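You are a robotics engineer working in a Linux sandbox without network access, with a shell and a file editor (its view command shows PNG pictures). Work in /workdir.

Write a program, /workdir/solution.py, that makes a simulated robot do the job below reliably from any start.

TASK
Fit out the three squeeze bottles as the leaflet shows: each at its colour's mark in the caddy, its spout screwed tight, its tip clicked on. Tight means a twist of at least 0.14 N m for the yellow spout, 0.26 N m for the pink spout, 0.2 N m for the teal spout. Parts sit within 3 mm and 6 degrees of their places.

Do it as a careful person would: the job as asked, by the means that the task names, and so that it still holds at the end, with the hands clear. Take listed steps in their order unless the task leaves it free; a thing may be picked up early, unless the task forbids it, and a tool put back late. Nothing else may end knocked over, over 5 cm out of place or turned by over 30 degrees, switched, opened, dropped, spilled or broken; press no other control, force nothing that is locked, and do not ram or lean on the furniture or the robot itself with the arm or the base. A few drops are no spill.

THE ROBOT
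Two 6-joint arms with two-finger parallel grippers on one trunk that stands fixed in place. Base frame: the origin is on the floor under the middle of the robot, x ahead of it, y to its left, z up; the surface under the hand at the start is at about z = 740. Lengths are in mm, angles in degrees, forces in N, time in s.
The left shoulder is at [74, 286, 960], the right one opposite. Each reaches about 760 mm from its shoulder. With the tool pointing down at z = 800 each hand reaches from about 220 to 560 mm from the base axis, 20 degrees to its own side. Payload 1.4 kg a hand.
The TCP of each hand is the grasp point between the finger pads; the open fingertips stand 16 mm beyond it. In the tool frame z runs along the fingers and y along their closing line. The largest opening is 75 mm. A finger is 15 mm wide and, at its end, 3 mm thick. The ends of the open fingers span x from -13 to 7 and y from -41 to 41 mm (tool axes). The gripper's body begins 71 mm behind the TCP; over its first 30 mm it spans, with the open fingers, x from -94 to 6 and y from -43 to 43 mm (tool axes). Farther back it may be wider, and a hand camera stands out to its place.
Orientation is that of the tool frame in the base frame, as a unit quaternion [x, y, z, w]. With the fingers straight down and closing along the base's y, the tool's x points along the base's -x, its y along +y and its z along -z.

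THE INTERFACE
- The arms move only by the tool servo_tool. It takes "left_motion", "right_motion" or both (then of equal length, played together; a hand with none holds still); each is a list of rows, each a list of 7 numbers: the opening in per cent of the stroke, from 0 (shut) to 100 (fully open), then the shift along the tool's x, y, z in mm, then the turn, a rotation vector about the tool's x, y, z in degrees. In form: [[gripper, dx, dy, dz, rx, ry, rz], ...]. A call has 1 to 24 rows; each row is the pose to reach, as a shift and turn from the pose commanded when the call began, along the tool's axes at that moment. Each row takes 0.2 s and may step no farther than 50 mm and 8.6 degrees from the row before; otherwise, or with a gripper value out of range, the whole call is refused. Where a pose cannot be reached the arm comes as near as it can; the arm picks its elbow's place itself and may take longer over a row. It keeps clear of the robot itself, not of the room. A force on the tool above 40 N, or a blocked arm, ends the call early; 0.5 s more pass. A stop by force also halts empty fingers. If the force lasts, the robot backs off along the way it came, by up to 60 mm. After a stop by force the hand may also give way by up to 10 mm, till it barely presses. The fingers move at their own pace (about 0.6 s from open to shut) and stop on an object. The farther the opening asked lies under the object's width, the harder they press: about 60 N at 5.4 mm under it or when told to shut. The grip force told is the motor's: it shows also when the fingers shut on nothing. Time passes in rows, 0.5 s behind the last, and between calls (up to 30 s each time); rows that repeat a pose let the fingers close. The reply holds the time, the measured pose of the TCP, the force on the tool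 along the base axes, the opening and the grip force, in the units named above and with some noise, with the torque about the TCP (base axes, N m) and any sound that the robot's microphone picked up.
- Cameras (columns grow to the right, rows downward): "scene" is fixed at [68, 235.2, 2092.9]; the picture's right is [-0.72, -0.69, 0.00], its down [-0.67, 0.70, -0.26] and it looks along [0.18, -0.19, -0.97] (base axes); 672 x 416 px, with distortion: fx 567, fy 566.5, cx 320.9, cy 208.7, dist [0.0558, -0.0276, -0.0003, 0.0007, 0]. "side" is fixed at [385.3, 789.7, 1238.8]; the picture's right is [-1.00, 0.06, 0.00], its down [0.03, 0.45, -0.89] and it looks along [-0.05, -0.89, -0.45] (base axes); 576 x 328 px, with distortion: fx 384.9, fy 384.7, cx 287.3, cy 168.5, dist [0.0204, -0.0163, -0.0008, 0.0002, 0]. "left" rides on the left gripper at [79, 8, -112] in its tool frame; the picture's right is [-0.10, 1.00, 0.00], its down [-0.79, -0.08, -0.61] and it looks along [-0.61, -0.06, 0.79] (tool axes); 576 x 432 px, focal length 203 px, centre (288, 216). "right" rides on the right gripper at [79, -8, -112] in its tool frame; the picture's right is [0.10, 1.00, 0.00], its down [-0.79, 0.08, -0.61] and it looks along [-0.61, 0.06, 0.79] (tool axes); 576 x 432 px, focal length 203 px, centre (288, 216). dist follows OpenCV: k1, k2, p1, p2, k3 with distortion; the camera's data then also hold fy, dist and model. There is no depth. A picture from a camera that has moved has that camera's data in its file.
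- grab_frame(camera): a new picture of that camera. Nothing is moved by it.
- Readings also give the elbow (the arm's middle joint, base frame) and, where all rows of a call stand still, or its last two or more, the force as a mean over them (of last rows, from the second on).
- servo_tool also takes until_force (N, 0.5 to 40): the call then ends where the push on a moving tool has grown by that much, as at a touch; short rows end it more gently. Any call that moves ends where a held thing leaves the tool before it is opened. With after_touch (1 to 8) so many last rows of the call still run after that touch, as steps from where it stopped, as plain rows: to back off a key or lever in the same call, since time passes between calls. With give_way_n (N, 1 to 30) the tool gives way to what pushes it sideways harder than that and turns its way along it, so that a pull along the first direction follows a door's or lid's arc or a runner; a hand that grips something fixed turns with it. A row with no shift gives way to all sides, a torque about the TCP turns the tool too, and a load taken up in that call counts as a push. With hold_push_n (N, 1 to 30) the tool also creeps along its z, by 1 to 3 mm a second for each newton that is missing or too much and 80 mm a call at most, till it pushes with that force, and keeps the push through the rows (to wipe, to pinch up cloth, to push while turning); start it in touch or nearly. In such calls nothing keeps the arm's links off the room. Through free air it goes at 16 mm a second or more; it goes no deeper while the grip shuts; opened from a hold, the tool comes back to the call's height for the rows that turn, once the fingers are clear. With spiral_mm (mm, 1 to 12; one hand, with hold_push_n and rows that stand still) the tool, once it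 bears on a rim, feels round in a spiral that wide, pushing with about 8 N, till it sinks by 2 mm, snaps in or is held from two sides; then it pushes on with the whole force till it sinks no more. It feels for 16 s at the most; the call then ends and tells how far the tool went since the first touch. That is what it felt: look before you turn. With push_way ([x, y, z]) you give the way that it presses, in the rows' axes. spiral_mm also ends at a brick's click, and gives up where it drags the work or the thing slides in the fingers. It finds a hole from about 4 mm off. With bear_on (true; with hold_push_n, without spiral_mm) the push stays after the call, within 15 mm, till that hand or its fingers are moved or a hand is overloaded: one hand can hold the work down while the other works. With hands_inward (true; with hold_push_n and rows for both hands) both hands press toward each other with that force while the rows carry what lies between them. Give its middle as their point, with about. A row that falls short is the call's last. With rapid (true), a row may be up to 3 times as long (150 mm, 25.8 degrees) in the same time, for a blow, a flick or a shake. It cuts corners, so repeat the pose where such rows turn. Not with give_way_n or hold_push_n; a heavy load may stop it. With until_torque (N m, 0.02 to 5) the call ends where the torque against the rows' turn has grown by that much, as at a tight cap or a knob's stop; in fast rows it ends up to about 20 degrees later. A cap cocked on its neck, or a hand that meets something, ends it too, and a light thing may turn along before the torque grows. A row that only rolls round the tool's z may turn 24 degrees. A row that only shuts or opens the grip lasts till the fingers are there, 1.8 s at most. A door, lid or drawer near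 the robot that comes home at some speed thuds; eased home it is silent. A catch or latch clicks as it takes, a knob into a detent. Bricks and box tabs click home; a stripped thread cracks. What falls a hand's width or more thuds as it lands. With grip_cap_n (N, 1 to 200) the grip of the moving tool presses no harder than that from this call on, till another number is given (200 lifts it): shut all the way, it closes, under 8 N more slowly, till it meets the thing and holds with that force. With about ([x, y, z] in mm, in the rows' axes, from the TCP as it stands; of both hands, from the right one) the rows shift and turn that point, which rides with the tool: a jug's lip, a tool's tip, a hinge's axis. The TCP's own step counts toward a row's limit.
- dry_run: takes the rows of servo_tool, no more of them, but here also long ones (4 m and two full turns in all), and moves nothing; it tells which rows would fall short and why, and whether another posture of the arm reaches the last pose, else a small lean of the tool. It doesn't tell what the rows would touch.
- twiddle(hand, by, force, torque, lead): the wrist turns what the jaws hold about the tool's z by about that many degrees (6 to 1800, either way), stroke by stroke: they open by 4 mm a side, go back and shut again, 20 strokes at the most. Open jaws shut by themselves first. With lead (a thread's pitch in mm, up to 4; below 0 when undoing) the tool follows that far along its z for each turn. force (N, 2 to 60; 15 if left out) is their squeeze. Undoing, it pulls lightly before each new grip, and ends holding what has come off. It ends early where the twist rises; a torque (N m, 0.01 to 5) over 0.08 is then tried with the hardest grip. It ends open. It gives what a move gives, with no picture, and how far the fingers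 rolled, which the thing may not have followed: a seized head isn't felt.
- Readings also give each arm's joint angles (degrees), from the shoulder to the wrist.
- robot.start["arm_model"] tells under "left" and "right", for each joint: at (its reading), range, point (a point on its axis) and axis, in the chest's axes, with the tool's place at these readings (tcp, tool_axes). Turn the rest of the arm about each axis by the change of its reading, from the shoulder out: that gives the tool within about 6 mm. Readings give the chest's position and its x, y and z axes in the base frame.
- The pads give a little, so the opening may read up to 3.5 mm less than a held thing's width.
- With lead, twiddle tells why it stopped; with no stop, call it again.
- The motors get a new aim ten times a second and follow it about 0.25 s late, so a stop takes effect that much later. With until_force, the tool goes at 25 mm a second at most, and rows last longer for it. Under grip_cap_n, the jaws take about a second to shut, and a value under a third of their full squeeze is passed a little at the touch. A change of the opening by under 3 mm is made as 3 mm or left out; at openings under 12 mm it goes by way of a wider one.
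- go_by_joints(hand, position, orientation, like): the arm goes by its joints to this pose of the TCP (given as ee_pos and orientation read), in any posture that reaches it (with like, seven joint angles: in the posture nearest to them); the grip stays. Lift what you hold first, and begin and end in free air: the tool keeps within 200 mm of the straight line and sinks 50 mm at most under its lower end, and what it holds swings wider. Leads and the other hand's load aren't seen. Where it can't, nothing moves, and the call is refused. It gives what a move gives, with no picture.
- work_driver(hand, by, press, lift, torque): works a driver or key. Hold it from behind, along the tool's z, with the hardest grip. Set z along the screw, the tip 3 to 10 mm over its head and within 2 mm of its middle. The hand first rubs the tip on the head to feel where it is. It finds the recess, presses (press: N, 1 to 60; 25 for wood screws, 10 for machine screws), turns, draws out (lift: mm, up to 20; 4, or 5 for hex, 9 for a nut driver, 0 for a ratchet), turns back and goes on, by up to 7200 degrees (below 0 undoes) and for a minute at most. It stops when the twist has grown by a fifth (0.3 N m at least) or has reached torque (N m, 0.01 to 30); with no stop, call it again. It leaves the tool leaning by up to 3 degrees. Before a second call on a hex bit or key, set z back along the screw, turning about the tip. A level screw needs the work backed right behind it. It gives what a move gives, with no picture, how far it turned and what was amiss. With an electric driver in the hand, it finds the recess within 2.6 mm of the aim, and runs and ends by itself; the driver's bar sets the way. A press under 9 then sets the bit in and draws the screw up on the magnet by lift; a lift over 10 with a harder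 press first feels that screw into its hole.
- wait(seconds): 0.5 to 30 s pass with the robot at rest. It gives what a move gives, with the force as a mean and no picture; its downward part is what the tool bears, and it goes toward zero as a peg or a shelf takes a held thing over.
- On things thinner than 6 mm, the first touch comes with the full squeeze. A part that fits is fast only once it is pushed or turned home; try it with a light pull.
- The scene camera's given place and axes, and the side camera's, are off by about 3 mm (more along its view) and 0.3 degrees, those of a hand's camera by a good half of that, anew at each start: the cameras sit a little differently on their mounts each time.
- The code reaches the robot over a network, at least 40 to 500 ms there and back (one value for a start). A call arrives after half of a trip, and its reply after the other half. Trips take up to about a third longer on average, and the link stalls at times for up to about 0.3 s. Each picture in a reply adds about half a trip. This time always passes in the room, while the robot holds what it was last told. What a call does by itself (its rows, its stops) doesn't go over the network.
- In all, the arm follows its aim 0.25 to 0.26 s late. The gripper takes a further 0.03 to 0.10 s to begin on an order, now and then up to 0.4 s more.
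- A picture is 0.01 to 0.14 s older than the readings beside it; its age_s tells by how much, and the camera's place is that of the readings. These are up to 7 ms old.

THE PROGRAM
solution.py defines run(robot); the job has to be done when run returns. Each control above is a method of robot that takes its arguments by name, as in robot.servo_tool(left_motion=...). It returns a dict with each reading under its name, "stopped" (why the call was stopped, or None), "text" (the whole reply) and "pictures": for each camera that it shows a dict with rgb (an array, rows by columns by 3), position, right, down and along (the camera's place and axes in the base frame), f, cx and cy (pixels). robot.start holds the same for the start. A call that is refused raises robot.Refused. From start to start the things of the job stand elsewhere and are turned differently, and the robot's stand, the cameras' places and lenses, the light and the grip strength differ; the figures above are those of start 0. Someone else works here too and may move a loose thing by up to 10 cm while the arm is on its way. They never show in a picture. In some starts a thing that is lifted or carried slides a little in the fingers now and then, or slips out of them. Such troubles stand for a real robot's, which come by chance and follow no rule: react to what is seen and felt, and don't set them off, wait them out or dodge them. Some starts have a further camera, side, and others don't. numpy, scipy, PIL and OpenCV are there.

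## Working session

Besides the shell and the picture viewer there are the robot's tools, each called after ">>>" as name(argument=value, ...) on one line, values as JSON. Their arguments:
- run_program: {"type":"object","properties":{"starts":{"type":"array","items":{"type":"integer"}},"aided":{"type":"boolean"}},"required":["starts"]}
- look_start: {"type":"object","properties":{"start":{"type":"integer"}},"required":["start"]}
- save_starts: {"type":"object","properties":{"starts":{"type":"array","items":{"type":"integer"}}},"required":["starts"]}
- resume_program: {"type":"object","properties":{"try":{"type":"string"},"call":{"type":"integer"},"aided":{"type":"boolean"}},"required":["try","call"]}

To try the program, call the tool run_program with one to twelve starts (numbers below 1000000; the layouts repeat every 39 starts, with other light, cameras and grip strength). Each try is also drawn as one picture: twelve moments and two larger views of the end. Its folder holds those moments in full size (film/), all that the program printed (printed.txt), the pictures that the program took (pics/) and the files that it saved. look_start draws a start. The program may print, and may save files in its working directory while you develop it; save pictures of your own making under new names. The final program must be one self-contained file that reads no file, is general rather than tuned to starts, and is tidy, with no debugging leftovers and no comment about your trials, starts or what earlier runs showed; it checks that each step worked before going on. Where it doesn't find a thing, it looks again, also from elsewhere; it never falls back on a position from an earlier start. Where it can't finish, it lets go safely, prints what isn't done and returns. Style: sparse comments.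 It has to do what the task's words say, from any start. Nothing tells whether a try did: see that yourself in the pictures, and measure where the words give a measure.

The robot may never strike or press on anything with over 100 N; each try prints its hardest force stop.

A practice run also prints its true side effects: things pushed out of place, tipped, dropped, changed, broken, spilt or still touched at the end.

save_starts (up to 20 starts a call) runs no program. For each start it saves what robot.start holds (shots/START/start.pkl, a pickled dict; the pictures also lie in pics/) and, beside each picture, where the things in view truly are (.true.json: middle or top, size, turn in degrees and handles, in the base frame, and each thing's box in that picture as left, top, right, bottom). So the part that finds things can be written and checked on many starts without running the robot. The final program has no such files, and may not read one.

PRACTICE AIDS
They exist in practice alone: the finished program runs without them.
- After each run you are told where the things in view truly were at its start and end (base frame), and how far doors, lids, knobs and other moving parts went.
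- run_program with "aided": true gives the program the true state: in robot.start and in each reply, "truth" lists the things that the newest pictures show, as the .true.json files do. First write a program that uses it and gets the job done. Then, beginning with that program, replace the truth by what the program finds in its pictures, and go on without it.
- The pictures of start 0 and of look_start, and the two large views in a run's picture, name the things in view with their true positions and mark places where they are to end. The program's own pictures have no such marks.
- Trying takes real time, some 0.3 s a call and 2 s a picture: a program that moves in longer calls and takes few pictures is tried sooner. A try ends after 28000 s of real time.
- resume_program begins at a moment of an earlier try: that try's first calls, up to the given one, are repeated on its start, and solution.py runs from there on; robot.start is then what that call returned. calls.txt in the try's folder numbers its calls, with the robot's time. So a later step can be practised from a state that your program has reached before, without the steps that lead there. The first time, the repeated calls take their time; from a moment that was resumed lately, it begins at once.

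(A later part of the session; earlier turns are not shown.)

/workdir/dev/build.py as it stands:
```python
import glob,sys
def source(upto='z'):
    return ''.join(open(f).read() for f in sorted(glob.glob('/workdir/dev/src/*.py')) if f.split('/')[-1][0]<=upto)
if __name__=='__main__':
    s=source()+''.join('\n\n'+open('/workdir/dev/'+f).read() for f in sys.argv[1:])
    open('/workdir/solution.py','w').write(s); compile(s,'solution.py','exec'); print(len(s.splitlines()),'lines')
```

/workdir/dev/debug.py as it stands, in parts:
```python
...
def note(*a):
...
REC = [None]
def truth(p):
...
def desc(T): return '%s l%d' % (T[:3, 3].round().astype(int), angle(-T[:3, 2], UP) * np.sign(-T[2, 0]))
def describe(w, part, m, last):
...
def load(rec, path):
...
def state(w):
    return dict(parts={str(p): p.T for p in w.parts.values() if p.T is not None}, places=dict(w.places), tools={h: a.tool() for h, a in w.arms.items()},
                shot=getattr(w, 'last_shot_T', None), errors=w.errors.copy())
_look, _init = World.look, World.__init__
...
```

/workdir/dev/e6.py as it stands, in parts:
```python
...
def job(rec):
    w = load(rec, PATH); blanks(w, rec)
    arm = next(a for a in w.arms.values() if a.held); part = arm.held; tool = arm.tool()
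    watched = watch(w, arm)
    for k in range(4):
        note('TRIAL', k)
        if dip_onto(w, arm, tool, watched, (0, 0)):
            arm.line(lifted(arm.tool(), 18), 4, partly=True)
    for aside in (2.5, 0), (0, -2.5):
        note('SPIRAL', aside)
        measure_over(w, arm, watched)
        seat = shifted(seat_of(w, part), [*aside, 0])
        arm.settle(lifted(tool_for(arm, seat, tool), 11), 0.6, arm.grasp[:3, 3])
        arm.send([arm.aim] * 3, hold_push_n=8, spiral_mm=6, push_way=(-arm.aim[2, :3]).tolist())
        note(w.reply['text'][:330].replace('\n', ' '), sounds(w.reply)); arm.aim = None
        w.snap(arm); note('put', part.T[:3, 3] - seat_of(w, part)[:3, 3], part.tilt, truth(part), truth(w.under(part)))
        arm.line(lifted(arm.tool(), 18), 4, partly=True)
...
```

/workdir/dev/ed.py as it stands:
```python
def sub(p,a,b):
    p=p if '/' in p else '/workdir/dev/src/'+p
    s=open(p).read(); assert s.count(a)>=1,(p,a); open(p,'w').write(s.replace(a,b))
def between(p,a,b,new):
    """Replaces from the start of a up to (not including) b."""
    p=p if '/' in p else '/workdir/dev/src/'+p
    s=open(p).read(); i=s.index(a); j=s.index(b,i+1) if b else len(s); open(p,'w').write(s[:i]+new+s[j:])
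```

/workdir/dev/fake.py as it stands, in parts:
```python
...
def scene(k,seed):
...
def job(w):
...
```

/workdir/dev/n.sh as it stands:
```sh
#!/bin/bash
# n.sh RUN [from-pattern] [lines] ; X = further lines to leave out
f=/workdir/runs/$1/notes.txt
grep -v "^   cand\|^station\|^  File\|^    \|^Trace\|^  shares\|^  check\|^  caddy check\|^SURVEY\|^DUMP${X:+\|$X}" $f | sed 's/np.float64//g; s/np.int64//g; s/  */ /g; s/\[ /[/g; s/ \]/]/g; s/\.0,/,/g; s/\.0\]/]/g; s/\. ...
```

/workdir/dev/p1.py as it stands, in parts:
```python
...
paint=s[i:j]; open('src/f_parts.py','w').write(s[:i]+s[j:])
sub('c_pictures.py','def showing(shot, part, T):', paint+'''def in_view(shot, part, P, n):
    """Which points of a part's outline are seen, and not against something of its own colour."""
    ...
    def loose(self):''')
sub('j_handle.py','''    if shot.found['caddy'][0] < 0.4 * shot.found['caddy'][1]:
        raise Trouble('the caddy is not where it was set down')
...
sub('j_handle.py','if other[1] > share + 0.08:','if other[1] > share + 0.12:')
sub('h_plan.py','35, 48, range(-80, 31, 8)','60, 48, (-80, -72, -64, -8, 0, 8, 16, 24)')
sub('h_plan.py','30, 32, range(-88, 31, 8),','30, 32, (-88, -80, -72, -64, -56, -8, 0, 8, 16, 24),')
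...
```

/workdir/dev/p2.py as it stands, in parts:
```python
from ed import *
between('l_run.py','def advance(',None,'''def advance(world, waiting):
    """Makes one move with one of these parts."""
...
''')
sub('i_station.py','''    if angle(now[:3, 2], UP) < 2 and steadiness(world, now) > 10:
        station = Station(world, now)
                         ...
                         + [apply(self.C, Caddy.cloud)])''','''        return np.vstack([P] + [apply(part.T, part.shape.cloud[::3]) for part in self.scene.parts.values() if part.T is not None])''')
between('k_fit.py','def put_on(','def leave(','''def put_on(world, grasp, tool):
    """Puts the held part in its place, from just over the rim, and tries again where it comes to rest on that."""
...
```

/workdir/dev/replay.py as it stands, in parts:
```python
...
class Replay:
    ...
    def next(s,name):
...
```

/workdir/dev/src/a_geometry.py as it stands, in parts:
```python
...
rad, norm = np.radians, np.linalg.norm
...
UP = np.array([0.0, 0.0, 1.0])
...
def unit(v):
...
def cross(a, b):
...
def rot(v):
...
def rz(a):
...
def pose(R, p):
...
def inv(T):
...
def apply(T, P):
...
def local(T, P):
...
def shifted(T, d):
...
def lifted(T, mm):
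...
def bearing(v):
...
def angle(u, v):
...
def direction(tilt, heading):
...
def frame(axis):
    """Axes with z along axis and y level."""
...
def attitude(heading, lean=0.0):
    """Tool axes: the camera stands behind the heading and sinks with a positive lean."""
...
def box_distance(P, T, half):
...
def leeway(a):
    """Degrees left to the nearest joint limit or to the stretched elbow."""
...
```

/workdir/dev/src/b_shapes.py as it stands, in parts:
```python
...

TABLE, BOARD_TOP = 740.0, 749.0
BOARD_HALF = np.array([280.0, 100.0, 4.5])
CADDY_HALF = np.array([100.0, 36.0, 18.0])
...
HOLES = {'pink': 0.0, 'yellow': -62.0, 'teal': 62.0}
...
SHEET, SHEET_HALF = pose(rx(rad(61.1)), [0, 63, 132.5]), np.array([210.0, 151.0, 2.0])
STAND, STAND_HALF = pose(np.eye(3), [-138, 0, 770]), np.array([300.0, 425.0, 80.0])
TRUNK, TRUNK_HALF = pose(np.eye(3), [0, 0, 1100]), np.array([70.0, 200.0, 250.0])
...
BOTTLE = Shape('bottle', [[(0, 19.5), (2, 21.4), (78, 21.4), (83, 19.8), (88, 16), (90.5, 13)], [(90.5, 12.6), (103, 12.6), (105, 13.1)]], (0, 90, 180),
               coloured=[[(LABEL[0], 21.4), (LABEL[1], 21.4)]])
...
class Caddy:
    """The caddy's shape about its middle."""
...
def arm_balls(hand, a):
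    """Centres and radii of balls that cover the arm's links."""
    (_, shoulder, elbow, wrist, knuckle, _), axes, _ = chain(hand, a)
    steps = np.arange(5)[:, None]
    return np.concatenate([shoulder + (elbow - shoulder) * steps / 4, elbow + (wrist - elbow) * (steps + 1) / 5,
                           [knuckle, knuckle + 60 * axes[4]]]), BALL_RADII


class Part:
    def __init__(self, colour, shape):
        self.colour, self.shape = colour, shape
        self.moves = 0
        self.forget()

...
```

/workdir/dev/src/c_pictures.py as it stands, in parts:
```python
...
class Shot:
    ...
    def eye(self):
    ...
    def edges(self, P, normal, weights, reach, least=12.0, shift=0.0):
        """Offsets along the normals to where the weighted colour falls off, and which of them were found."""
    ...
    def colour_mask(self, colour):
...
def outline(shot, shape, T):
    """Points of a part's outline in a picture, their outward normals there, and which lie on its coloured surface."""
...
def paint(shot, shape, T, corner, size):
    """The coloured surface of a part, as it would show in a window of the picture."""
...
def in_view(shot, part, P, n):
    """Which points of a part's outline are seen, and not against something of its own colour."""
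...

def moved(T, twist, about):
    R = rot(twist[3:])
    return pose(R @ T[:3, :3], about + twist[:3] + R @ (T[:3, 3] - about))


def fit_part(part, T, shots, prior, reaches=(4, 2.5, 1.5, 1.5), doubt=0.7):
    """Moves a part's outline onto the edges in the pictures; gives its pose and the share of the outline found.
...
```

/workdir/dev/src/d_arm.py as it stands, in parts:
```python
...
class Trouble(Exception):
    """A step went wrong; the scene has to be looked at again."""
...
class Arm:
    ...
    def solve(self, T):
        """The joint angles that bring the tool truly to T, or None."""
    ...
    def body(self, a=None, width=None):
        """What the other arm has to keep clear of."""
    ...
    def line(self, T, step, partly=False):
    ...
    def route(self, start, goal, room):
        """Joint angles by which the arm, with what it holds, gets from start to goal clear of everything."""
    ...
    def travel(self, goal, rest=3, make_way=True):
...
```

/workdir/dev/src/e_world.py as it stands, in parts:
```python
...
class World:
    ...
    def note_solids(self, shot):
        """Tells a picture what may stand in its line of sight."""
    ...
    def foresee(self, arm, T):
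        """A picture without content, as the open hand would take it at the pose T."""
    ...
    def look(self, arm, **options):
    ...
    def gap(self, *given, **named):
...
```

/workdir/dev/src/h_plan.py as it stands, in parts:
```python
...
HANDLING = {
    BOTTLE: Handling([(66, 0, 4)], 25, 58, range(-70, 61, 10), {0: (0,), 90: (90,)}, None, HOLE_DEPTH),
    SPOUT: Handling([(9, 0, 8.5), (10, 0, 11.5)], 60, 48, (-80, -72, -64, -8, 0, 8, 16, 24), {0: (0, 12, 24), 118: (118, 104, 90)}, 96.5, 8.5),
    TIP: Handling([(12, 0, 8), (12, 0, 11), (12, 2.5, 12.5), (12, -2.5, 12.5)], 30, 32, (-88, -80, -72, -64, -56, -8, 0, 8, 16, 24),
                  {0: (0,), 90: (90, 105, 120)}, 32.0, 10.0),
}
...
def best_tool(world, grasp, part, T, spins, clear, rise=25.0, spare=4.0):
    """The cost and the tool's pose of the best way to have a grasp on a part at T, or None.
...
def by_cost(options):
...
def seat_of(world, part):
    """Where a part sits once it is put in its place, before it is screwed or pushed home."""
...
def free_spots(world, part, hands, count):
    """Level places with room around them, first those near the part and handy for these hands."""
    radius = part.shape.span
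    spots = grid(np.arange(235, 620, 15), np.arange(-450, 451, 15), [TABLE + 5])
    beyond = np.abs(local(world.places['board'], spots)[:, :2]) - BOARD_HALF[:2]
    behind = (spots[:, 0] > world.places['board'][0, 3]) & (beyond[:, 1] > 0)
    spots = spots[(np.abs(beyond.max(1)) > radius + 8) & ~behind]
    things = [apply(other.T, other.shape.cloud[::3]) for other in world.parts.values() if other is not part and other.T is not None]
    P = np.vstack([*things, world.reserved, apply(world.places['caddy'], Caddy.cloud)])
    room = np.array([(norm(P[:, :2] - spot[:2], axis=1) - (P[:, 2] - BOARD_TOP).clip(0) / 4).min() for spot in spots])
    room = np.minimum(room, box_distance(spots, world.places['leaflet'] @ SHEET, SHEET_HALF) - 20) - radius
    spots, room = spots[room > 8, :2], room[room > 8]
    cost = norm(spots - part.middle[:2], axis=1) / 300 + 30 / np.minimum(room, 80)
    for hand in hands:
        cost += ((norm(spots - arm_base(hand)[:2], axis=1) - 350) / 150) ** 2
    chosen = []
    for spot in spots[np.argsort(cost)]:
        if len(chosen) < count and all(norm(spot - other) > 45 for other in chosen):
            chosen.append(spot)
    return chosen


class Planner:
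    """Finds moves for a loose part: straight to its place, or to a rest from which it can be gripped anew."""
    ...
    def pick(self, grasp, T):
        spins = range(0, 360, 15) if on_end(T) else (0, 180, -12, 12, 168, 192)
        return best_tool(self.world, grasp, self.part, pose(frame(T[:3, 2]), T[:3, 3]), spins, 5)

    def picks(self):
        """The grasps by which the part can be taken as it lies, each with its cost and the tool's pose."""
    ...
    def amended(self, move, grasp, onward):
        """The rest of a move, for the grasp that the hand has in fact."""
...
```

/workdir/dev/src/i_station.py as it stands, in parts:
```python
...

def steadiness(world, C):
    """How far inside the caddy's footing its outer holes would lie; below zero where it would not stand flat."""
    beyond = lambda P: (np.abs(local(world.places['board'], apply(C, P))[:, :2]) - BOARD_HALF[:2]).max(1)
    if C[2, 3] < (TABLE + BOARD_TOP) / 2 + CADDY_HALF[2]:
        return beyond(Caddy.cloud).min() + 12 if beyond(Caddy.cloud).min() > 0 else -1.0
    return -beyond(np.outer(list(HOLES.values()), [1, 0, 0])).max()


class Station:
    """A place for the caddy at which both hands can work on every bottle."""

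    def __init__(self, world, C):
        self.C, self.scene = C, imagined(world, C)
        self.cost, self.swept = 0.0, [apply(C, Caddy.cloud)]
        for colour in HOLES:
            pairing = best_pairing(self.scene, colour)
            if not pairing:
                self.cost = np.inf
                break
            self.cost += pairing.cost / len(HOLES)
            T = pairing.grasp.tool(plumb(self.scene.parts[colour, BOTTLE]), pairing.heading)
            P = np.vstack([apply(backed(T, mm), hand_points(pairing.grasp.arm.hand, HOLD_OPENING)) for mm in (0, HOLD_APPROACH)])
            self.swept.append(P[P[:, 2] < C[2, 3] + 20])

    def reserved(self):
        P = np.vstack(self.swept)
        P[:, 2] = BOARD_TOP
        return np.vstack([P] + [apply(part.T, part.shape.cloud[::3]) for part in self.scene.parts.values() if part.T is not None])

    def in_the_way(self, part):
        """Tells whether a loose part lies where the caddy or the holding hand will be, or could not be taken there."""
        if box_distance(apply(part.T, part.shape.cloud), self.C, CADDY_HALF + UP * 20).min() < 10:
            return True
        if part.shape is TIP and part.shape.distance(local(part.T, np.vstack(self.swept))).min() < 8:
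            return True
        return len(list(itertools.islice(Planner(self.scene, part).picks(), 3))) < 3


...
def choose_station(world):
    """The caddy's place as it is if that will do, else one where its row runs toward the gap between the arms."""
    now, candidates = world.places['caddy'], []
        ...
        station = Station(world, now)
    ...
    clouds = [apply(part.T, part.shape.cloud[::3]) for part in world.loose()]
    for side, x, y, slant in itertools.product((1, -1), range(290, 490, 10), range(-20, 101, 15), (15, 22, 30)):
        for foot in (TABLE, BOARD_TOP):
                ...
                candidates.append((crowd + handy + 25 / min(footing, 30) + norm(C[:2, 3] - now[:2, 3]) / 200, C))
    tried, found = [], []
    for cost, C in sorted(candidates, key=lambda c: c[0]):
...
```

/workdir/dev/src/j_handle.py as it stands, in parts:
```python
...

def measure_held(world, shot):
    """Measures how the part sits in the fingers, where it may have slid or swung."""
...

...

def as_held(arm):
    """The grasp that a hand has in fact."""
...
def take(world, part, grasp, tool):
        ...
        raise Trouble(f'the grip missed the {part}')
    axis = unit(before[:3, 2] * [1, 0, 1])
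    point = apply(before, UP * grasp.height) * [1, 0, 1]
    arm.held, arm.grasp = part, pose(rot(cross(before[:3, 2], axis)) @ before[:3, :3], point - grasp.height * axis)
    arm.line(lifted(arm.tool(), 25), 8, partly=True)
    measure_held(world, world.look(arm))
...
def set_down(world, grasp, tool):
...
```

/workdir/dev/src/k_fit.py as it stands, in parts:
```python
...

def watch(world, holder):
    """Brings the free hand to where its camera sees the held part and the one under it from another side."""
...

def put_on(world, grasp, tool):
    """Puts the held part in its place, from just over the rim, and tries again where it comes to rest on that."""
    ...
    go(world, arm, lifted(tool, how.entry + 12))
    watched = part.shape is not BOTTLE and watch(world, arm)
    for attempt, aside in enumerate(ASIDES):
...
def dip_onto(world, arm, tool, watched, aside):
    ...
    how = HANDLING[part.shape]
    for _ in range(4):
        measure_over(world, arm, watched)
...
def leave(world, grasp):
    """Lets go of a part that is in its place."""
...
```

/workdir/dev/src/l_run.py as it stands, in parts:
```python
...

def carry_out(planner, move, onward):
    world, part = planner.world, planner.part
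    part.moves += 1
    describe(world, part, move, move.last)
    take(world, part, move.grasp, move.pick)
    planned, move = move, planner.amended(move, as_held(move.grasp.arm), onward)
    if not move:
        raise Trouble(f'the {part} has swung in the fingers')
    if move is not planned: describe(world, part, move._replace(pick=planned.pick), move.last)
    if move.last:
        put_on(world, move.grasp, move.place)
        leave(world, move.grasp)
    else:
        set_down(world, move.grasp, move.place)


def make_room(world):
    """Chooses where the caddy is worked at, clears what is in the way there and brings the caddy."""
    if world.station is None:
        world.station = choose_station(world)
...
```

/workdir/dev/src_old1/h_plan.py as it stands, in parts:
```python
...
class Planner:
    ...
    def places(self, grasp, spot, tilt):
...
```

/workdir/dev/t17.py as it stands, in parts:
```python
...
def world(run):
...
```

View /workdir/v1.png

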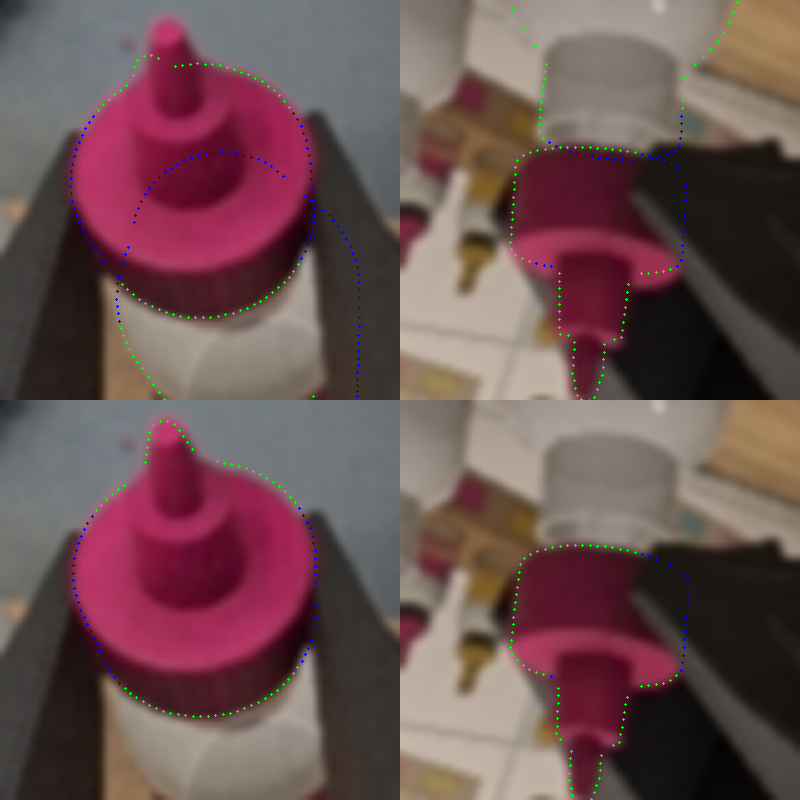

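```bash
cd /workdir/dev; cat > p3.py <<'EOF'
from ed import *
sub('c_pictures.py', '''def moved(T, twist, about):''', '''def overlap(shot, part, T):
    """How well a part at T covers the patch of its colour there, from 0 to 1."""
    painted = paint(shot, part.shape, T, 0, shot.size)
    free = cv2.dilate(painted, np.ones((25, 25))) & (1 - shot.covered)
    for other, place in shot.solids:
        if other is not part and other.colour == part.colour and local(shot.T, place[:3, 3])[2] > 60:
            free &= painted | 1 - cv2.dilate(paint(shot, other.shape, place, 0, shot.size), np.ones((3, 3)))
    mask = shot.colour_mask(part.colour)
    return (painted & mask & free).sum() / (((painted | mask) & free).sum() + 1)


def moved(T, twist, about):''')
between('j_handle.py', 'def measure_held', 'def as_held', '''def squared(G, height):
    """A part's pose in the tool's axes, as the closed fingers force it: midway between them and along their faces."""
    axis = unit(G[:3, 2] * [1, 0, 1])
    return pose(rot(cross(G[:3, 2], axis)) @ G[:3, :3], apply(G, UP * height) * [1, 0, 1] - height * axis)


def measure_held(world, shot):
    """Measures how the part sits in the fingers, where it may have slid or swung."""
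    arm = shot.arm
    part, tool = arm.held, shot.T @ inv(arm.camera)
    grip = UP * HANDLING[part.shape].grips[0][0]
    before = squared(arm.grasp, grip[2])
    point = apply(before, grip)
    sight = unit((point - arm.camera[:3, 3]) * [1, 0, 1])

    def fitted(swing, mm, reaches):
        expected = moved(before, rad([0, 0, 0, 0, swing, 0]), point)

        def prior(T):
            G = inv(tool) @ T
            shift, turn = apply(G, grip) - point, G[:3, 2] - expected[:3, 2]
            return np.r_[shift / [mm, 0.6, mm], shift @ sight / (mm / 8), turn / rad([2 * mm, 0.5, 2 * mm])]

        T, share = fit_part(part, tool @ expected, [shot], prior, reaches, 0.05)
        return overlap(shot, part, T) + share / 10 - abs(swing) / 2000 - mm / 150, T

    fits = [fitted(0, 1.5, (3, 2, 1.5, 1.5))] + [fitted(swing, 4.0, (7, 4, 2.5, 1.5, 1.5)) for swing in SWINGS]
    score, T = max(fits, key=lambda fit: fit[0])
    G = inv(tool) @ T
    note('held', part, score, fits[0][0], apply(G, grip) - point, np.degrees(cross(before[:3, 2], G[:3, 2])))
    arm.grasp, part.T = G, arm.tool() @ G


SWINGS = 0, -10, 10, -22, 22, -35, 35, -50, 50


''')
between('j_handle.py', "    axis = unit(before[:3, 2] * [1, 0, 1])", "    arm.line(lifted(arm.tool(), 25)", "    arm.held, arm.grasp = part, squared(before, grasp.height)\n")
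between('k_fit.py', 'def watch', 'def put_on', '''def lookouts(world, holder):
    """Two postures of the free arm from which its camera sees the held part and the one under it from different sides."""
    arm, part, found = world.other(holder), holder.held, []
    bodies = [holder.body(holder.solve(lifted(holder.tool(), mm))) for mm in (0, -18)]
    ways = sorted((far / 200 + slope / 60 + abs(skew) / 150 + dip / 200, far, slope, skew, dip)
                  for far, slope, skew, dip in itertools.product((160, 200, 250), (15, 28, 42), (0, 20, -20, 38, -38), (0, 18)))
    for heading in range(0, 360, 15):
        for cost, far, slope, skew, dip in ways:
            R = attitude(heading + skew, 52 - slope + dip)
            T = pose(R, part.point(0) - far * direction(90 + slope, heading) - R @ arm.camera[:3, 3])
            a = arm.solve(T)
            if leeway(a) > 4 and all(world.gap(arm, a, opening=75, beside=body) > 16 for body in bodies):
                shot = world.foresee(arm, T)
                seen = min(in_view(shot, each, *outline(shot, each.shape, each.T)[:2]).mean() for each in (part, world.under(part)))
                if seen > 0.25:
                    found.append((cost + 0.5 / seen, heading, a))
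                    break
    pairs = [(p[0] + q[0] + 2 / (abs(np.sin(rad(p[1] - q[1]))) + 0.01) + norm(p[2] - q[2]) / 4, p, q)
             for p, q in itertools.combinations(found, 2)]
    for cost, p, q in sorted(pairs, key=lambda pair: pair[0])[:6]:
        if arm.route(arm.joints, p[2], 7) and arm.route(p[2], q[2], 7):
            note('lookouts', cost, p[:2], q[:2], [f[1] for f in found], desc(arm.tool(p[2])), desc(arm.tool(q[2])))
            return [p[2], q[2]]
    return []


def measure_over(world, holder, postures):
    """Measures the held part against the one under it, in pictures of both hands."""
    part, arm = holder.held, world.other(holder)
    under, shots = world.under(part), [world.look(holder)]
    measure_held(world, shots[0])
    for a in sorted(postures, key=lambda a: norm(a - arm.joints)):
        if np.abs(a - arm.joints).max() > rad(5):
            arm.opening = 75.0
            arm.travel(a)
        shots.append(world.look(arm))
    for shot in shots:
        sight = unit(under.middle - shot.eye)
        T, share = fit_part(under, under.T, [shot], lambda T: np.r_[(T[:3, 3] - under.T[:3, 3]) @ np.c_[np.eye(3) / 3, sight / 0.3],
                                                                    T[:2, 2] / 0.004], (6, 4, 2, 1.5), 0.05)
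        note('  under', share, T[:3, 3] - under.T[:3, 3])
        shot.T = shifted(shot.T, under.T[:3, 3] - T[:3, 3])
        world.note_solids(shot)
    old = part.T
    T, share = fit_part(part, old, shots, lambda T: np.r_[(T[:3, 3] - old[:3, 3]) / 3, (T[:3, 2] - old[:3, 2]) / 0.06],
                        (6, 4, 2.5, 1.5, 1.5), [1.0] + [0.05] * len(postures) if postures else 0.05)
    note('  over', share, T[:3, 3] - old[:3, 3], angle(T[:3, 2], old[:3, 2]), 'tilt', angle(T[:3, 2], UP), T[:3, 3] - under.T[:3, 3], truth(part), truth(under), 'call', len(REC[0].log))
    if share > 0.2:
        holder.grasp, part.T = inv(holder.tool()) @ T, T
    world.last_shots = [s.T for s in shots]


''')
sub('k_fit.py', "watched = part.shape is not BOTTLE and watch(world, arm)", "watched = [] if part.shape is BOTTLE else lookouts(world, arm)")
sub('./debug.py', "shot=getattr(w, 'last_shot_T', None),", "shot=getattr(w, 'last_shot_T', None), shots=getattr(w, 'last_shots', None),")
sub('./e6.py', "watched = watch(w, arm)", "watched = lookouts(w, arm)")
between('./e6.py', "    for aside in (2.5, 0)", "def run", "")
sub('./e6.py', "range(4)", "range(5)")
EOF
python p3.py; python build.py debug.py e6.py
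```

```text
2508 lines
```

>>> resume_program(try="021_start16", call=209, aided=true)

```text
start 16: the program ran to its end; ended at 467 s after 54 calls; force stops 0; side effects: sq pink spout is still touched; picture: runs/023_start16/film.png
truly, at the start (base frame, mm): bottle caddy middle [473.0, -15.0, 767.0], turned 132.0 degrees; yellow squeeze bottle middle [497.0, 147.0, 801.0], turned -174.0 degrees; pink squeeze bottle middle [521.0, 238.0, 801.0], turned -52.0 degrees; teal squeeze bottle middle [332.0, 201.0, 801.0], turned 18.0 degrees; yellow spout middle [485.0, -259.0, 765.0], turned 166.0 degrees; yellow tip middle [354.0, -62.0, 758.0], turned -92.0 degrees; pink spout middle [400.0, -201.0, 765.0], turned -111.0 degrees; pink tip middle [302.0, 60.0, 749.0], turned 151.0 degrees; teal spout middle [472.0, -157.0, 765.0], turned 62.0 degrees; teal tip middle [319.0, -43.0, 755.0], turned 56.0 degrees; bottle board middle [416.0, 6.0, 744.0], turned -92.0 degrees; bottle leaflet middle [725.0, 40.0, 873.0], turned -91.0 degrees
truly, at the end (base frame, mm): bottle caddy middle [434.0, -9.0, 767.0], turned 152.0 degrees; yellow squeeze bottle middle [489.0, -39.0, 809.0], turned 175.0 degrees; pink squeeze bottle middle [434.0, -11.0, 823.0], turned -79.0 degrees; teal squeeze bottle middle [379.0, 20.0, 809.0], turned 3.0 degrees; yellow spout middle [484.0, -261.0, 765.0], turned -104.0 degrees; yellow tip middle [354.0, -62.0, 758.0], turned -92.0 degrees; pink spout middle [432.0, -16.0, 888.0], turned 87.0 degrees; pink tip middle [302.0, 60.0, 749.0], turned 151.0 degrees; teal spout middle [470.0, -155.0, 765.0], turned 152.0 degrees; teal tip middle [320.0, -42.0, 755.0], turned 56.0 degrees; bottle board middle [416.0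, 6.0, 744.0], turned -92.0 degrees; bottle leaflet middle [725.0, 40.0, 873.0], turned -91.0 degrees
```

```bash
cd /workdir/dev; X='^fitted\|^  under' W=170 ./n.sh 023_start16 lookouts 50
```

```text
lookouts 6.46 ((1.943877551020408), 30) ((1.9404761904761905), 105) [0, 15, 30, 45, 60, 75, 90, 105, 120, 330, 345] [375 -39 892] l36 [443 -77 892] l37
TRIAL 0
held pspout 1.00 1.00 [-0 0.1 -0.1] [0.1 -0.2 0.2]
 over 0.48 [2.4 1.8 3.9] 1.65 tilt 0.44 [2.1 2.3 128] true [432, -10, 905] y87 t1 true [430, -12, 809] y-78 t0 call 7
 off 4.01 0.44 23.03
held pspout 0.97 0.96 [0.2 0.7 0.3] [0.1 0.4 0.1]
 over 0.51 [1.8 -0.3 -0.8] 1.14 tilt 1.18 [0.8 0.1 111.4] true [430, -12, 889] y86 t1 true [430, -12, 809] y-78 t0 call 17
 off 0.72 1.18 6.40
put pspout miss 0.40 tilt 0.73 h 14.70 0.54 0.54 [-1.2 0.7] true [429, -12, 875] y87 t2 true [427, -11, 810] y-79 t2
TRIAL 1
held pspout 0.96 0.96 [0.3 0.6 0.2] [0.1 -0.3 0.2]
 over 0.31 [3.2 -0.9 -1.2] 1.23 tilt 3.88 [1 0.4 112.2] true [430, -12, 891] y87 t2 true [427, -12, 826] y-79 t2 call 26
 off 1.05 3.88 7.22
held pspout 1.00 1.00 [0.7 0.5 0.5] [0.1 0.7 0.1]
 over 0.31 [2.3 1.4 0.7] 0.65 tilt 1.26 [-1.9 1.1 107.6] true [427, -11, 886] y87 t1 true [428, -13, 820] y-79 t1 call 37
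 off 2.76 1.26 2.63
held pspout 0.96 0.96 [0.5 0.3 0.3] [0.2 -0.5 0.4]
 over 0.30 [-0.6 -0.2 1] 3.17 tilt 4.51 [-1.3 0.2 110.3] true [430, -12, 887] y87 t2 true [430, -14, 822] y-79 t2 call 47
 off 2.45 4.51 5.32
held pspout 0.98 0.98 [0.6 0.5 0.4] [0.1 -0.2 0.2]
File "solution.py", line 2505, in run
<run_path>.Trouble: the caddy is not where it was
```

```bash
cd /workdir/dev; cat fake.py; cat t20.py
```

```text
"""Offline check of planning: perfect arms, no pictures."""
import build,pickle,sys,time,json,glob,types;exec(build.source());exec(open('/workdir/dev/debug.py').read())
def scene(k,seed):
    rng=np.random.default_rng(seed*100+k)
    th={t['name']:t for f in glob.glob(f'/workdir/shots/{k}/pics/*.true.json') for t in json.load(open(f))['things']}
    R=types.SimpleNamespace(start=pickle.load(open(f'/workdir/shots/{k}/start.pkl','rb')))
    w=World(R);b,c=th['bottle board'],th['bottle caddy'];l=th.get('bottle leaflet')
    w.places['board']=pose(rz(rad(b['yaw'])),[*b['centre'][:2],744.5])
    w.places['leaflet']=pose(rz(rad(l['yaw'])),[*l['centre'][:2],740])@pose(np.eye(3),[0,-63,0]) if l else pose(rz(rad(-90)),[b['centre'][0]+240,b['centre'][1],740])
    w.places['caddy']=pose(rot(np.array([0,rad(c['tilt']),0]))@rz(rad(c['yaw'])),c['centre'])
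    for (col,sh),p in w.parts.items():
        t=th[str(p).replace('bottle','squeeze bottle')];best=None
        for i in range(40):
            ax=direction(t['tilt'],rng.uniform(0,360) if not(sh is BOTTLE and 20<t['tilt']<80) else 0);T=pose(frame(ax),t['centre']-ax*sh.length/2)
            if t['tilt'] in(0,90,88,92,118,180): T=laid(w,sh,np.array(t['centre'][:2]),direction(min(sh.rests,key=lambda r:abs(r-t['tilt'])),bearing(ax)))
            g=w.distance(apply(T,sh.cloud),(p,'leaflet')).min()
            if not best or g>best[0]: best=g,T
            if g>-.5: break
        p.T=best[1]
    for a in w.arms.values():
        a.a=a.joints;a.w=75.;a.error[:6]=rad(rng.normal(0,1.2,6));a.error[6:9]=rng.normal(0,4,3)
    return w,rng
def follow(s,path,rest=3,learn=True,press=0):
    w=s.world;o=w.other(s);w.rows+=len(path)+rest+3
    if not s.held: s.w=s.w if s.steadies else s.opening
    for a in path:
        g=w.gap(s,a,(s.held,s.steadies,'floor',*(['caddy'] if s.opening==CADDY_OPENING else [])),s.w,beside=o.body())
        if g<-.5 and not s.steadies and not s.held: note('HIT',s.hand,g,sys._getframe(2).f_code.co_name);break
    s.a=path[-1];w.update_parts()
def grip(s,opening,**k):
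    s.opening=opening;s.w=opening;w=s.world;w.rows+=8
    if not opening:
        P=apply(s.tool(),[PAD_MIDDLE]);p=min((p for p in w.parts.values()),key=lambda p:p.shape.distance(local(p.T,P))[0])
        s.w=2*p.shape.radius-1 if p.shape.distance(local(p.T,P))[0]<0 else 16
    return s.w
Arm.follow,Arm.grip=follow,grip
Arm.joints=property(lambda s:getattr(s,'a',None) if hasattr(s,'a') else ik(s.hand,s.read()));Arm.width=property(lambda s:getattr(s,'w',75.))
def look(w,arm,**k):
    w.pics+=1;T=arm.tool()@arm.camera;return types.SimpleNamespace(arm=arm,T=T,eye=T[:3,3],found={'caddy':(1,1)})
World.look=look
measure_loose=measure_held=measure_fitted=lambda *a,**k:None
showing=lambda *a:(1,1)
darkness=lambda shot,part,end:.6 if end==0 else 0
def job(w):
    make_room(w)
    for sh in HANDLING:
        for i in range(12):
            waiting=[p for p in w.parts.values() if p.shape is sh and p.on_caddy is None]
            if not waiting: break
            advance(w,waiting)
            for p in waiting:
                if sh is SPOUT and p.on_caddy is not None: spin_on(w,p)
        else: raise Trouble('loop')
        if sh is SPOUT:
            for c in HOLES:
                pr=best_pairing(w,c)
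                if not pr: raise Trouble('no pairing '+c)
                note('PAIR',c,pr.cost,pr.grasp.arm.hand,pr.heading,pr.stroke.grasp.lean,pr.stroke.span)
                reach_for(w,pr.grasp,w.parts[c,BOTTLE],pr.heading,HOLD_OPENING,HOLD_APPROACH);grip_fitted(pr.grasp,w.parts[c,BOTTLE],25)
                reach_for(w,pr.stroke.grasp,w.parts[c,SPOUT],pr.stroke.start,TURNING_OPENING,48);pr.stroke.grasp.arm.release(46,48);pr.stroke.grasp.arm.park();pr.grasp.arm.release(56,45)
if __name__=='__main__':
    seed=int(sys.argv[1])
    for k in map(int,sys.argv[2:]):
        w,rng=scene(k,seed);w.rows=w.pics=0;NOTES.clear();t0=time.time();res='ok'
        try: job(w)
        except Trouble as e: res='FAIL '+str(e)
        mv=[n.split() for n in NOTES if n.startswith('MOVE')]
        print(k,res,'cpu %d rows %d pics %d'%(time.time()-t0,w.rows,w.pics),w.station and (w.station.C[:3,3].astype(int),round(bearing(w.station.C[:3,0])),round(w.station.cost,1)),
              ' '.join(m[1][0]+m[2][0]+(m[4][0].upper()+m[5] if m[3]=='last' else '') for m in mv),[n for n in NOTES if n.startswith('HIT')][:3],flush=True)
        open(f'/workdir/dev/out/f{seed}_{k}.txt','w').write('\n'.join(NOTES))
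from replay import *
def feed(run,count=12):
    """World with the first pictures of a log, whatever moves lay between."""
    R=Replay(run);w=World(R);shots=[]
    while R.i<len(R.L) and len(shots)<count:
        n,k,_=R.L[R.i]
        if n=='grab_frame': shots.append(w.snap(w.arms[k['camera']]))
        else: w.reply=R.next(n)
    for n,k,r in R.L:
        if n=='grab_frame' :
            for t in r.get('truth',[]): R.truth.setdefault(t['name'],t)
    return R,w,shots
def surveyed(run,count=12):
    R,w,shots=feed(run,count)
    import replay
    w.snap=lambda arm:None;it=iter(shots[:2]);w.snap=lambda arm:next(it);replay.look_round=lambda w,l:shots[2:] if l is LOOKOUTS else []
    t0=time.time();survey(w);sure=w.marks_read;del w.snap
    return R,w,shots,sure,time.time()-t0
if __name__=='__main__':
  for run in sys.argv[1:]:
    R,w,shots,sure,t=surveyed(run);print(run,sure,round(t),'faint %.1f %.1f'%(shots[0].faintest,shots[1].faintest),compare(w,R).replace('yellow ','y').replace('pink ','p').replace('teal ','t'))
```

```bash
cd /workdir/dev; cat > p3.py <<'EOF'
from ed import *
sub('b_shapes.py', "np.array([300.0, 425.0, 80.0])", "np.array([316.0, 441.0, 96.0])")
sub('b_shapes.py', "TABLE, BOARD_TOP = 740.0, 749.0", "TABLE, BOARD_TOP = 740.0, 749.0\nSAFE_STRIP = 165.0  # how far before the board's middle things are safely on the table")
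sub('b_shapes.py', "        self.moves = 0\n", "        self.moves, self.failed = 0, []\n")
between('h_plan.py', "    behind = (spots[:, 0]", "    things = [", '''    ahead = spots[:, 0] - world.places['board'][0, 3]
    spots = spots[(np.abs(beyond.max(1)) > radius + 8) & (ahead > -SAFE_STRIP) & ((ahead < 0) | (beyond[:, 1] < 0))]
''')
sub('h_plan.py', '''        return best_tool(self.world, grasp, self.part, pose(frame(T[:3, 2]), T[:3, 3]), spins, 5)
''', '''        found = best_tool(self.world, grasp, self.part, pose(frame(T[:3, 2]), T[:3, 3]), spins, 5)
        failures = sum(other.arm is grasp.arm and abs(other.lean - grasp.lean) < 12 for other in self.part.failed)
        return found and (found[0] + 1.5 * failures, found[1])
''')
between('l_run.py', 'def carry_out', 'def make_room', '''def carry_out(planner, move, onward):
    world, part = planner.world, planner.part
    part.moves += 1
    part.failed.append(move.grasp)
    describe(world, part, move, move.last)
    take(world, part, move.grasp, move.pick)
    planned, move = move, planner.amended(move, as_held(move.grasp.arm), onward)
    if not move:
        raise Trouble(f'the {part} has swung in the fingers')
    if move is not planned: describe(world, part, move._replace(pick=planned.pick), move.last)
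    if move.last:
        put_on(world, move.grasp, move.place)
        leave(world, move.grasp)
    else:
        set_down(world, move.grasp, move.place)
    part.failed.pop()


''')
between('i_station.py', 'def steadiness', 'class Station', '''def steadiness(world, C):
    """How far the caddy's outer holes would lie inside the board's edges."""
    holes = local(world.places['board'], apply(C, np.outer(list(HOLES.values()), [1, 0, 0])))
    return (BOARD_HALF - np.abs(holes))[:, :2].min()


''')
between('i_station.py', "    for side, x, y, slant in", "    tried, found = [], []", '''    for side, x, y, slant in itertools.product((1, -1), range(290, 500, 10), range(-20, 131, 15), (15, 22, 30, 40, 50)):
        C = pose(rz(rad(side * slant)), [x, side * y, BOARD_TOP + CADDY_HALF[2]])
        footing = steadiness(world, C)
        if footing > 14 and box_distance(apply(C, Caddy.cloud), world.places['leaflet'] @ SHEET, SHEET_HALF).min() > 20:
            crowd = sum(np.interp(box_distance(P, C, CADDY_HALF).min(), [10, 25, 60], [1, 0.5, 0]) for P in clouds)
            handy = ((x - 370) / 70) ** 2 + ((y - 45) / 60) ** 2 + ((slant - 22) / 15) ** 2
            candidates.append((crowd + handy + 25 / min(footing, 30) + norm(C[:2, 3] - now[:2, 3]) / 200, C))
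''')
sub('./fake.py', "measure_loose=measure_held=measure_fitted=lambda *a,**k:None\nshowing=lambda *a:(1,1)", "measure_loose=measure_held=measure_fitted=lambda *a,**k:None\nshowing=lambda *a:(1,1)\nWorld.snap=lambda *a:None\ndef measure_over(w,holder,postures):\n    arm=w.other(holder);arm.opening=75.;w.pics+=3\n    if holder.held.shape is not BOTTLE and not postures: note('HIT no lookouts',holder.held)\n    for a in postures: arm.travel(a)")
EOF
python p3.py; python - <<'EOF'
import json,glob
print(sorted((round([t for f in glob.glob(f'/workdir/shots/{k}/pics/*.true.json') for t in json.load(open(f))['things'] if t['name']=='bottle board'][0]['centre'][0]),k) for k in range(39)))
EOF
(timeout 560 python fake.py 0 1 3 4 5 6 36 37 > out/a.txt 2>&1 & timeout 560 python fake.py 0 34 0 2 12 18 33 7 > out/b.txt 2>&1; wait); cat out/a.txt out/b.txt | cut -c1-250
```

```text
[(356, 7), (360, 13), (360, 32), (362, 17), (362, 22), (363, 6), (363, 25), (364, 4), (365, 0), (365, 10), (365, 11), (365, 15), (365, 28), (365, 31), (366, 27), (404, 14), (408, 21), (414, 37), (415, 1), (415, 5), (415, 8), (415, 19), (415, 20), (415, 23), (415, 24), (415, 35), (415, 38), (416, 16), (417, 29), (421, 33), (453, 9), (455, 30), (458, 26), (465, 2), (465, 3), (465, 12), (465, 18), (465, 36), (513, 34)]
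1 FAIL no way to take the teal tip cpu 49 rows 4238 pics 124 (array([410,  55, 767]), 22, np.float64(3.5)) pt pbL-40 ybL-10 tbL0 ps psL8 ysR-64 tsL-64 pt ptR-56 yt ytR-56 []
3 FAIL no way to take the teal tip cpu 50 rows 4651 pics 133 (array([450,  40, 767]), 22, np.float64(4.3)) yt yt pb pbL-40 ybL20 tbL-10 psR-72 ysR-64 ts tsL-64 ptL-56 yt ytL-56 []
4 FAIL no way to take the pink tip cpu 52 rows 4301 pics 119 (array([443, -59, 767]), 99, np.float64(3.7)) yt pbL0 ybR-20 tbL60 ps psL-64 ysR-64 tsR-64 yt ytR-56 ttR-64 []
5 FAIL no way to take the pink tip cpu 57 rows 4396 pics 127 (array([400,  40, 767]), 22, np.float64(4.2)) tt pbL60 ybL10 tb tbR-60 psR-64 ys ysL8 tsR-64 ytL-72 tt ttL-56 []
6 ok cpu 51 rows 4966 pics 153 (array([370, -70, 767]), -22, np.float64(3.5)) ps ts tt tt pbL10 ybL20 tbL0 psL8 ys ysR-64 tsR0 pt ptR-56 ytL-56 tt ttL-56 []
36 FAIL no way to take the teal tip cpu 18 rows 3996 pics 111 (array([450, -25, 767]), -22, np.float64(4.5)) pt pbL20 ybL30 tbL0 psL-64 ysR-64 tsR-64 ptL-64 yt ytL-56 []
37 ok cpu 54 rows 5275 pics 165 (array([400, -40, 767]), -22, np.float64(3.7)) pt pt pt yt tt tt tt pbL10 ybL20 tbL0 psR-64 ysR-72 tsL-64 yt ytR-56 pt ptL-56 tt ttR-56 []
34 FAIL no place for the caddy lets both hands work cpu 15 rows 0 pics 0 None  []
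0 ok cpu 70 rows 5044 pics 154 (array([390, -25, 767]), -30, np.float64(3.9)) tt tt tt pb pbL-50 ybL0 tbL20 psL-72 ys ysR0 ts tsR8 pt ptR-56 ytR-56 tt ttL-56 []
2 ok cpu 46 rows 4717 pics 135 (array([450,  70, 767]), 15, np.float64(4.0)) tt tt tt pbL10 ybL10 tbR-40 psL-64 ysR-64 tsR-64 ptL-64 ytL16 tt ttR-56 []
12 ok cpu 58 rows 4997 pics 145 (array([450, -10, 767]), -22, np.float64(5.1)) pt yt pbL-50 ybL10 tbL-50 ps psR-8 ys ysR-64 tsR-72 pt ptL-56 yt ytL-56 ttR-64 []
18 ok cpu 45 rows 4860 pics 140 (array([450, -55, 767]), -22, np.float64(4.9)) pt tt pbL20 ybL10 tbL30 ps psR8 ys ysR-64 tsR-64 pt ptR-56 ytR-64 ttL-56 []
33 ok cpu 45 rows 4626 pics 138 (array([410,  70, 767]), 22, np.float64(3.9)) yt tt pbL0 ybL-10 tbL60 psL-72 ysR-72 ts tsL-72 ptL-80 ytL0 tt ttL-56 []
7 FAIL no way to take the pink tip cpu 52 rows 3975 pics 115 (array([370,  55, 767]), 22, np.float64(4.0)) yt pbL0 ybL0 tbL-20 psL-72 ysL-64 tsR-64 ytR-72 tt ttR-56 []
```

```bash
cd /workdir/dev; cat > t34.py <<'EOF'
from fake import *
for k in map(int,sys.argv[1:]):
    w,rng=scene(k,0);w.rows=w.pics=0
    try: job(w)
    except Trouble as e:
        p=next(p for p in w.parts.values() if p.on_caddy is None);pl=Planner(w,p);pk=by_cost(pl.picks())
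        print(k,e,p.middle,p.tilt,bearing(p.axis),'seat',seat_of(w,p)[:3,3],'finals',[(m.grasp.arm.hand[0],m.grasp.lean,round(m.cost,1)) for m in pl.finals],'picks',sorted({(m.grasp.arm.hand[0],round(m.grasp.lean)) for m in pk}), 'spots',len(free_spots(w,p,['left'],16)))
EOF
(timeout 560 python t34.py 36 1 3 > out/a.txt 2>&1 & timeout 560 python t34.py 4 5 7 > out/b.txt 2>&1; wait); cat out/a.txt out/b.txt | tr -d "'" | sed 's/np.float64//g' | cut -c1-700
```

```text
36 no way to take the teal tip [375.   -6.  755.2] 90.0 88.57870006040065 seat [392.51  -1.77 881.  ] finals [(r, 8, (1.1)), (l, 8, (1.2)), (r, 16, (1.2)), (l, 16, (1.3)), (r, -8, (1.3)), (l, -8, (1.3)), (r, 0, (1.4)), (r, 8, (1.4)), (l, 0, (1.4)), (l, 8, (1.4)), (r, 16, (1.5)), (l, 16, (1.5)), (r, 8, (1.5)), (r, 8, (1.5)), (l, 8, (1.5)), (r, 24, (1.5)), (l, 24, (1.5)), (r, -8, (1.6)), (l, -8, (1.6)), (l, 8, (1.6)), (r, 16, (1.6)), (r, 16, (1.6)), (l, 16, (1.6)), (l, 16, (1.6)), (r, 0, (1.6)), (r, -8, (1.7)), (l, 0, (1.7)), (l, -8, (1.7)), (r, -8, (1.7)), (l, -8, (1.7)), (r, 24, (1.8)), (l, 24, (1.8)), (r, 0, (1.8)), (r, 0, (1.8)), (l, 0, (1.8)), (l, 0, (1.8)), (r, 24, (1.9)), (l, 24, (1.9))
1 no way to take the teal tip [305.   98.  746.2] 90.0 9.921280767504612 seat [467.49  78.23 881.33] finals [(l, 8, (1.3)), (l, 16, (1.3)), (l, -8, (1.4)), (l, 16, (1.5)), (l, 8, (1.5)), (l, 0, (1.5)), (l, 24, (1.5)), (l, 16, (1.6)), (l, 8, (1.6)), (l, 16, (1.6)), (l, -8, (1.7)), (l, 8, (1.7)), (l, 24, (1.7)), (l, 0, (1.8)), (l, -8, (1.8)), (l, -8, (1.8)), (l, 24, (1.9)), (l, 24, (1.9)), (l, 0, (1.9)), (l, 0, (1.9)), (l, -56, (2.2)), (l, -56, (2.4)), (l, -56, (2.5)), (l, -56, (2.5)), (l, -64, (2.5)), (l, -64, (2.8)), (l, -64, (2.9)), (l, -64, (2.9)), (l, -72, (3.1)), (r, -56, (3.2)), (l, -72, (3.3)), (r, -56, (3.3)), (l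, -72, (3.4)), (r, -56, (3.4)), (r, -56, (3.4)), (l, -72, (3.4)), (l, -80
3 no way to take the teal tip [357. 114. 750.] 127.00000000000001 57.50600926934828 seat [392.51  16.77 881.  ] finals [(l, 8, (1.1)), (r, 8, (1.2)), (l, 16, (1.2)), (r, 16, (1.3)), (l, -8, (1.3)), (l, 0, (1.3)), (l, 8, (1.3)), (r, -8, (1.4)), (r, 0, (1.4)), (l, 8, (1.4)), (r, 8, (1.4)), (l, 8, (1.5)), (l, 16, (1.5)), (r, 16, (1.5)), (l, -8, (1.5)), (l, 24, (1.5)), (r, 24, (1.5)), (l, 0, (1.6)), (r, 8, (1.6)), (l, 16, (1.6)), (l, 16, (1.6)), (r, -8, (1.6)), (r, 8, (1.6)), (r, 16, (1.6)), (r, 16, (1.6)), (l, -8, (1.7)), (l, -8, (1.7)), (l, 0, (1.7)), (r, 0, (1.7)), (l, 0, (1.7)), (r, -8, (1.7)), (r, -8, (1.7)), (l, 24, (1.7)), (r, 24, (1.8)), (r, 0, (1.8)), (r, 0, (1.8)), (l, 24, (1.9)), (l, 
4 no way to take the pink tip [254.  -26.  746.2] 90.0 -71.31556548510939 seat [443. -59. 881.] finals [(r, 8, (1.2)), (r, 16, (1.3)), (r, -8, (1.3)), (r, 0, (1.4)), (r, 8, (1.4)), (r, 16, (1.5)), (r, 8, (1.5)), (r, 24, (1.6)), (r, 8, (1.6)), (r, -8, (1.6)), (r, 16, (1.6)), (l, 24, (1.6)), (r, 16, (1.6)), (r, 0, (1.7)), (r, -8, (1.7)), (r, -8, (1.7)), (r, 24, (1.8)), (r, 0, (1.8)), (r, 0, (1.8)), (l, 24, (1.8)), (r, 24, (1.9)), (r, 24, (1.9)), (l, 24, (1.9)), (l, 24, (2.0)), (l, -8, (2.0)), (l, 16, (2.0)), (l, -8, (2.2)), (l, -56, (2.2)), (l, -8, (2.3)), (l, -8, (2.4)), (r, -56, (2.4)), (l, -56, (2.5)), (l, -64, (2.5)), (r, -56, (2.6)), (l, -56, (2.6)), (l, -56, (2.6)), (r, -56, (2.7)), (r, 
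5 no way to take the pink tip [304.   10.  746.2] 90.0 147.05035395119953 seat [400.  40. 881.] finals [(l, 8, (1.1)), (l, 16, (1.2)), (r, 16, (1.3)), (l, -8, (1.3)), (l, 8, (1.3)), (l, 0, (1.3)), (l, 8, (1.5)), (l, 16, (1.5)), (l, 8, (1.5)), (r, -8, (1.5)), (r, 16, (1.5)), (l, 24, (1.5)), (r, 24, (1.6)), (l, -8, (1.6)), (l, 16, (1.6)), (l, 16, (1.6)), (l, 0, (1.6)), (r, 16, (1.6)), (r, 16, (1.7)), (l, -8, (1.7)), (l, -8, (1.7)), (r, 0, (1.7)), (l, 0, (1.7)), (l, 0, (1.7)), (l, 24, (1.8)), (r, -8, (1.8)), (r, 24, (1.8)), (l, 24, (1.9)), (l, 24, (1.9)), (r, 24, (1.9)), (r, -8, (1.9)), (r, 24, (1.9)), (r, -8, (1.9)), (r, 0, (2.0)), (r, 0, (2.1)), (l, -56, (2.2)), (r, -56, (2.2)), (l, -56, (2.4
7 no way to take the pink tip [248.   151.   749.45] 180.0 1.8955096436069012 seat [370.  55. 881.] finals [(l, 0, (0.9)), (l, 8, (1.0)), (l, 0, (1.2)), (l, -8, (1.2)), (l, 16, (1.2)), (l, 8, (1.2)), (l, 0, (1.3)), (r, 16, (1.3)), (l, 0, (1.3)), (l, 8, (1.3)), (l, 8, (1.3)), (l, -8, (1.4)), (l, 16, (1.4)), (l, 24, (1.5)), (r, -8, (1.5)), (r, 8, (1.5)), (l, -8, (1.5)), (l, -8, (1.5)), (l, 16, (1.5)), (l, 16, (1.5)), (r, 16, (1.5)), (r, 24, (1.6)), (r, 16, (1.7)), (r, 16, (1.7)), (l, 24, (1.7)), (r, 0, (1.8)), (r, 24, (1.8)), (r, -8, (1.8)), (l, 24, (1.8)), (l, 24, (1.8)), (r, 8, (1.9)), (r, 24, (1.9)), (r, 24, (1.9)), (r, -8, (1.9)), (r, -8, (1.9)), (r, 0, (2.0)), (l, -56, (2.1)), (r, 0, (2.1
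```

```bash
cd /workdir/dev; cat out/a.txt out/b.txt | tr -d "'" | sed 's/np.float64//g; s/finals.*picks/picks/; s/[(),]//g' | cut -c1-400
```

```text
36 no way to take the teal tip [375.   -6.  755.2] 90.0 88.57870006040065 seat [392.51  -1.77 881.  ] picks [] spots 16
1 no way to take the teal tip [305.   98.  746.2] 90.0 9.921280767504612 seat [467.49  78.23 881.33] picks [] spots 16
3 no way to take the teal tip [357. 114. 750.] 127.00000000000001 57.50600926934828 seat [392.51  16.77 881.  ] picks [] spots 16
4 no way to take the pink tip [254.  -26.  746.2] 90.0 -71.31556548510939 seat [443. -59. 881.] picks [] spots 16
5 no way to take the pink tip [304.   10.  746.2] 90.0 147.05035395119953 seat [400.  40. 881.] picks [] spots 16
7 no way to take the pink tip [248.   151.   749.45] 180.0 1.8955096436069012 seat [370.  55. 881.] picks [] spots 16
```

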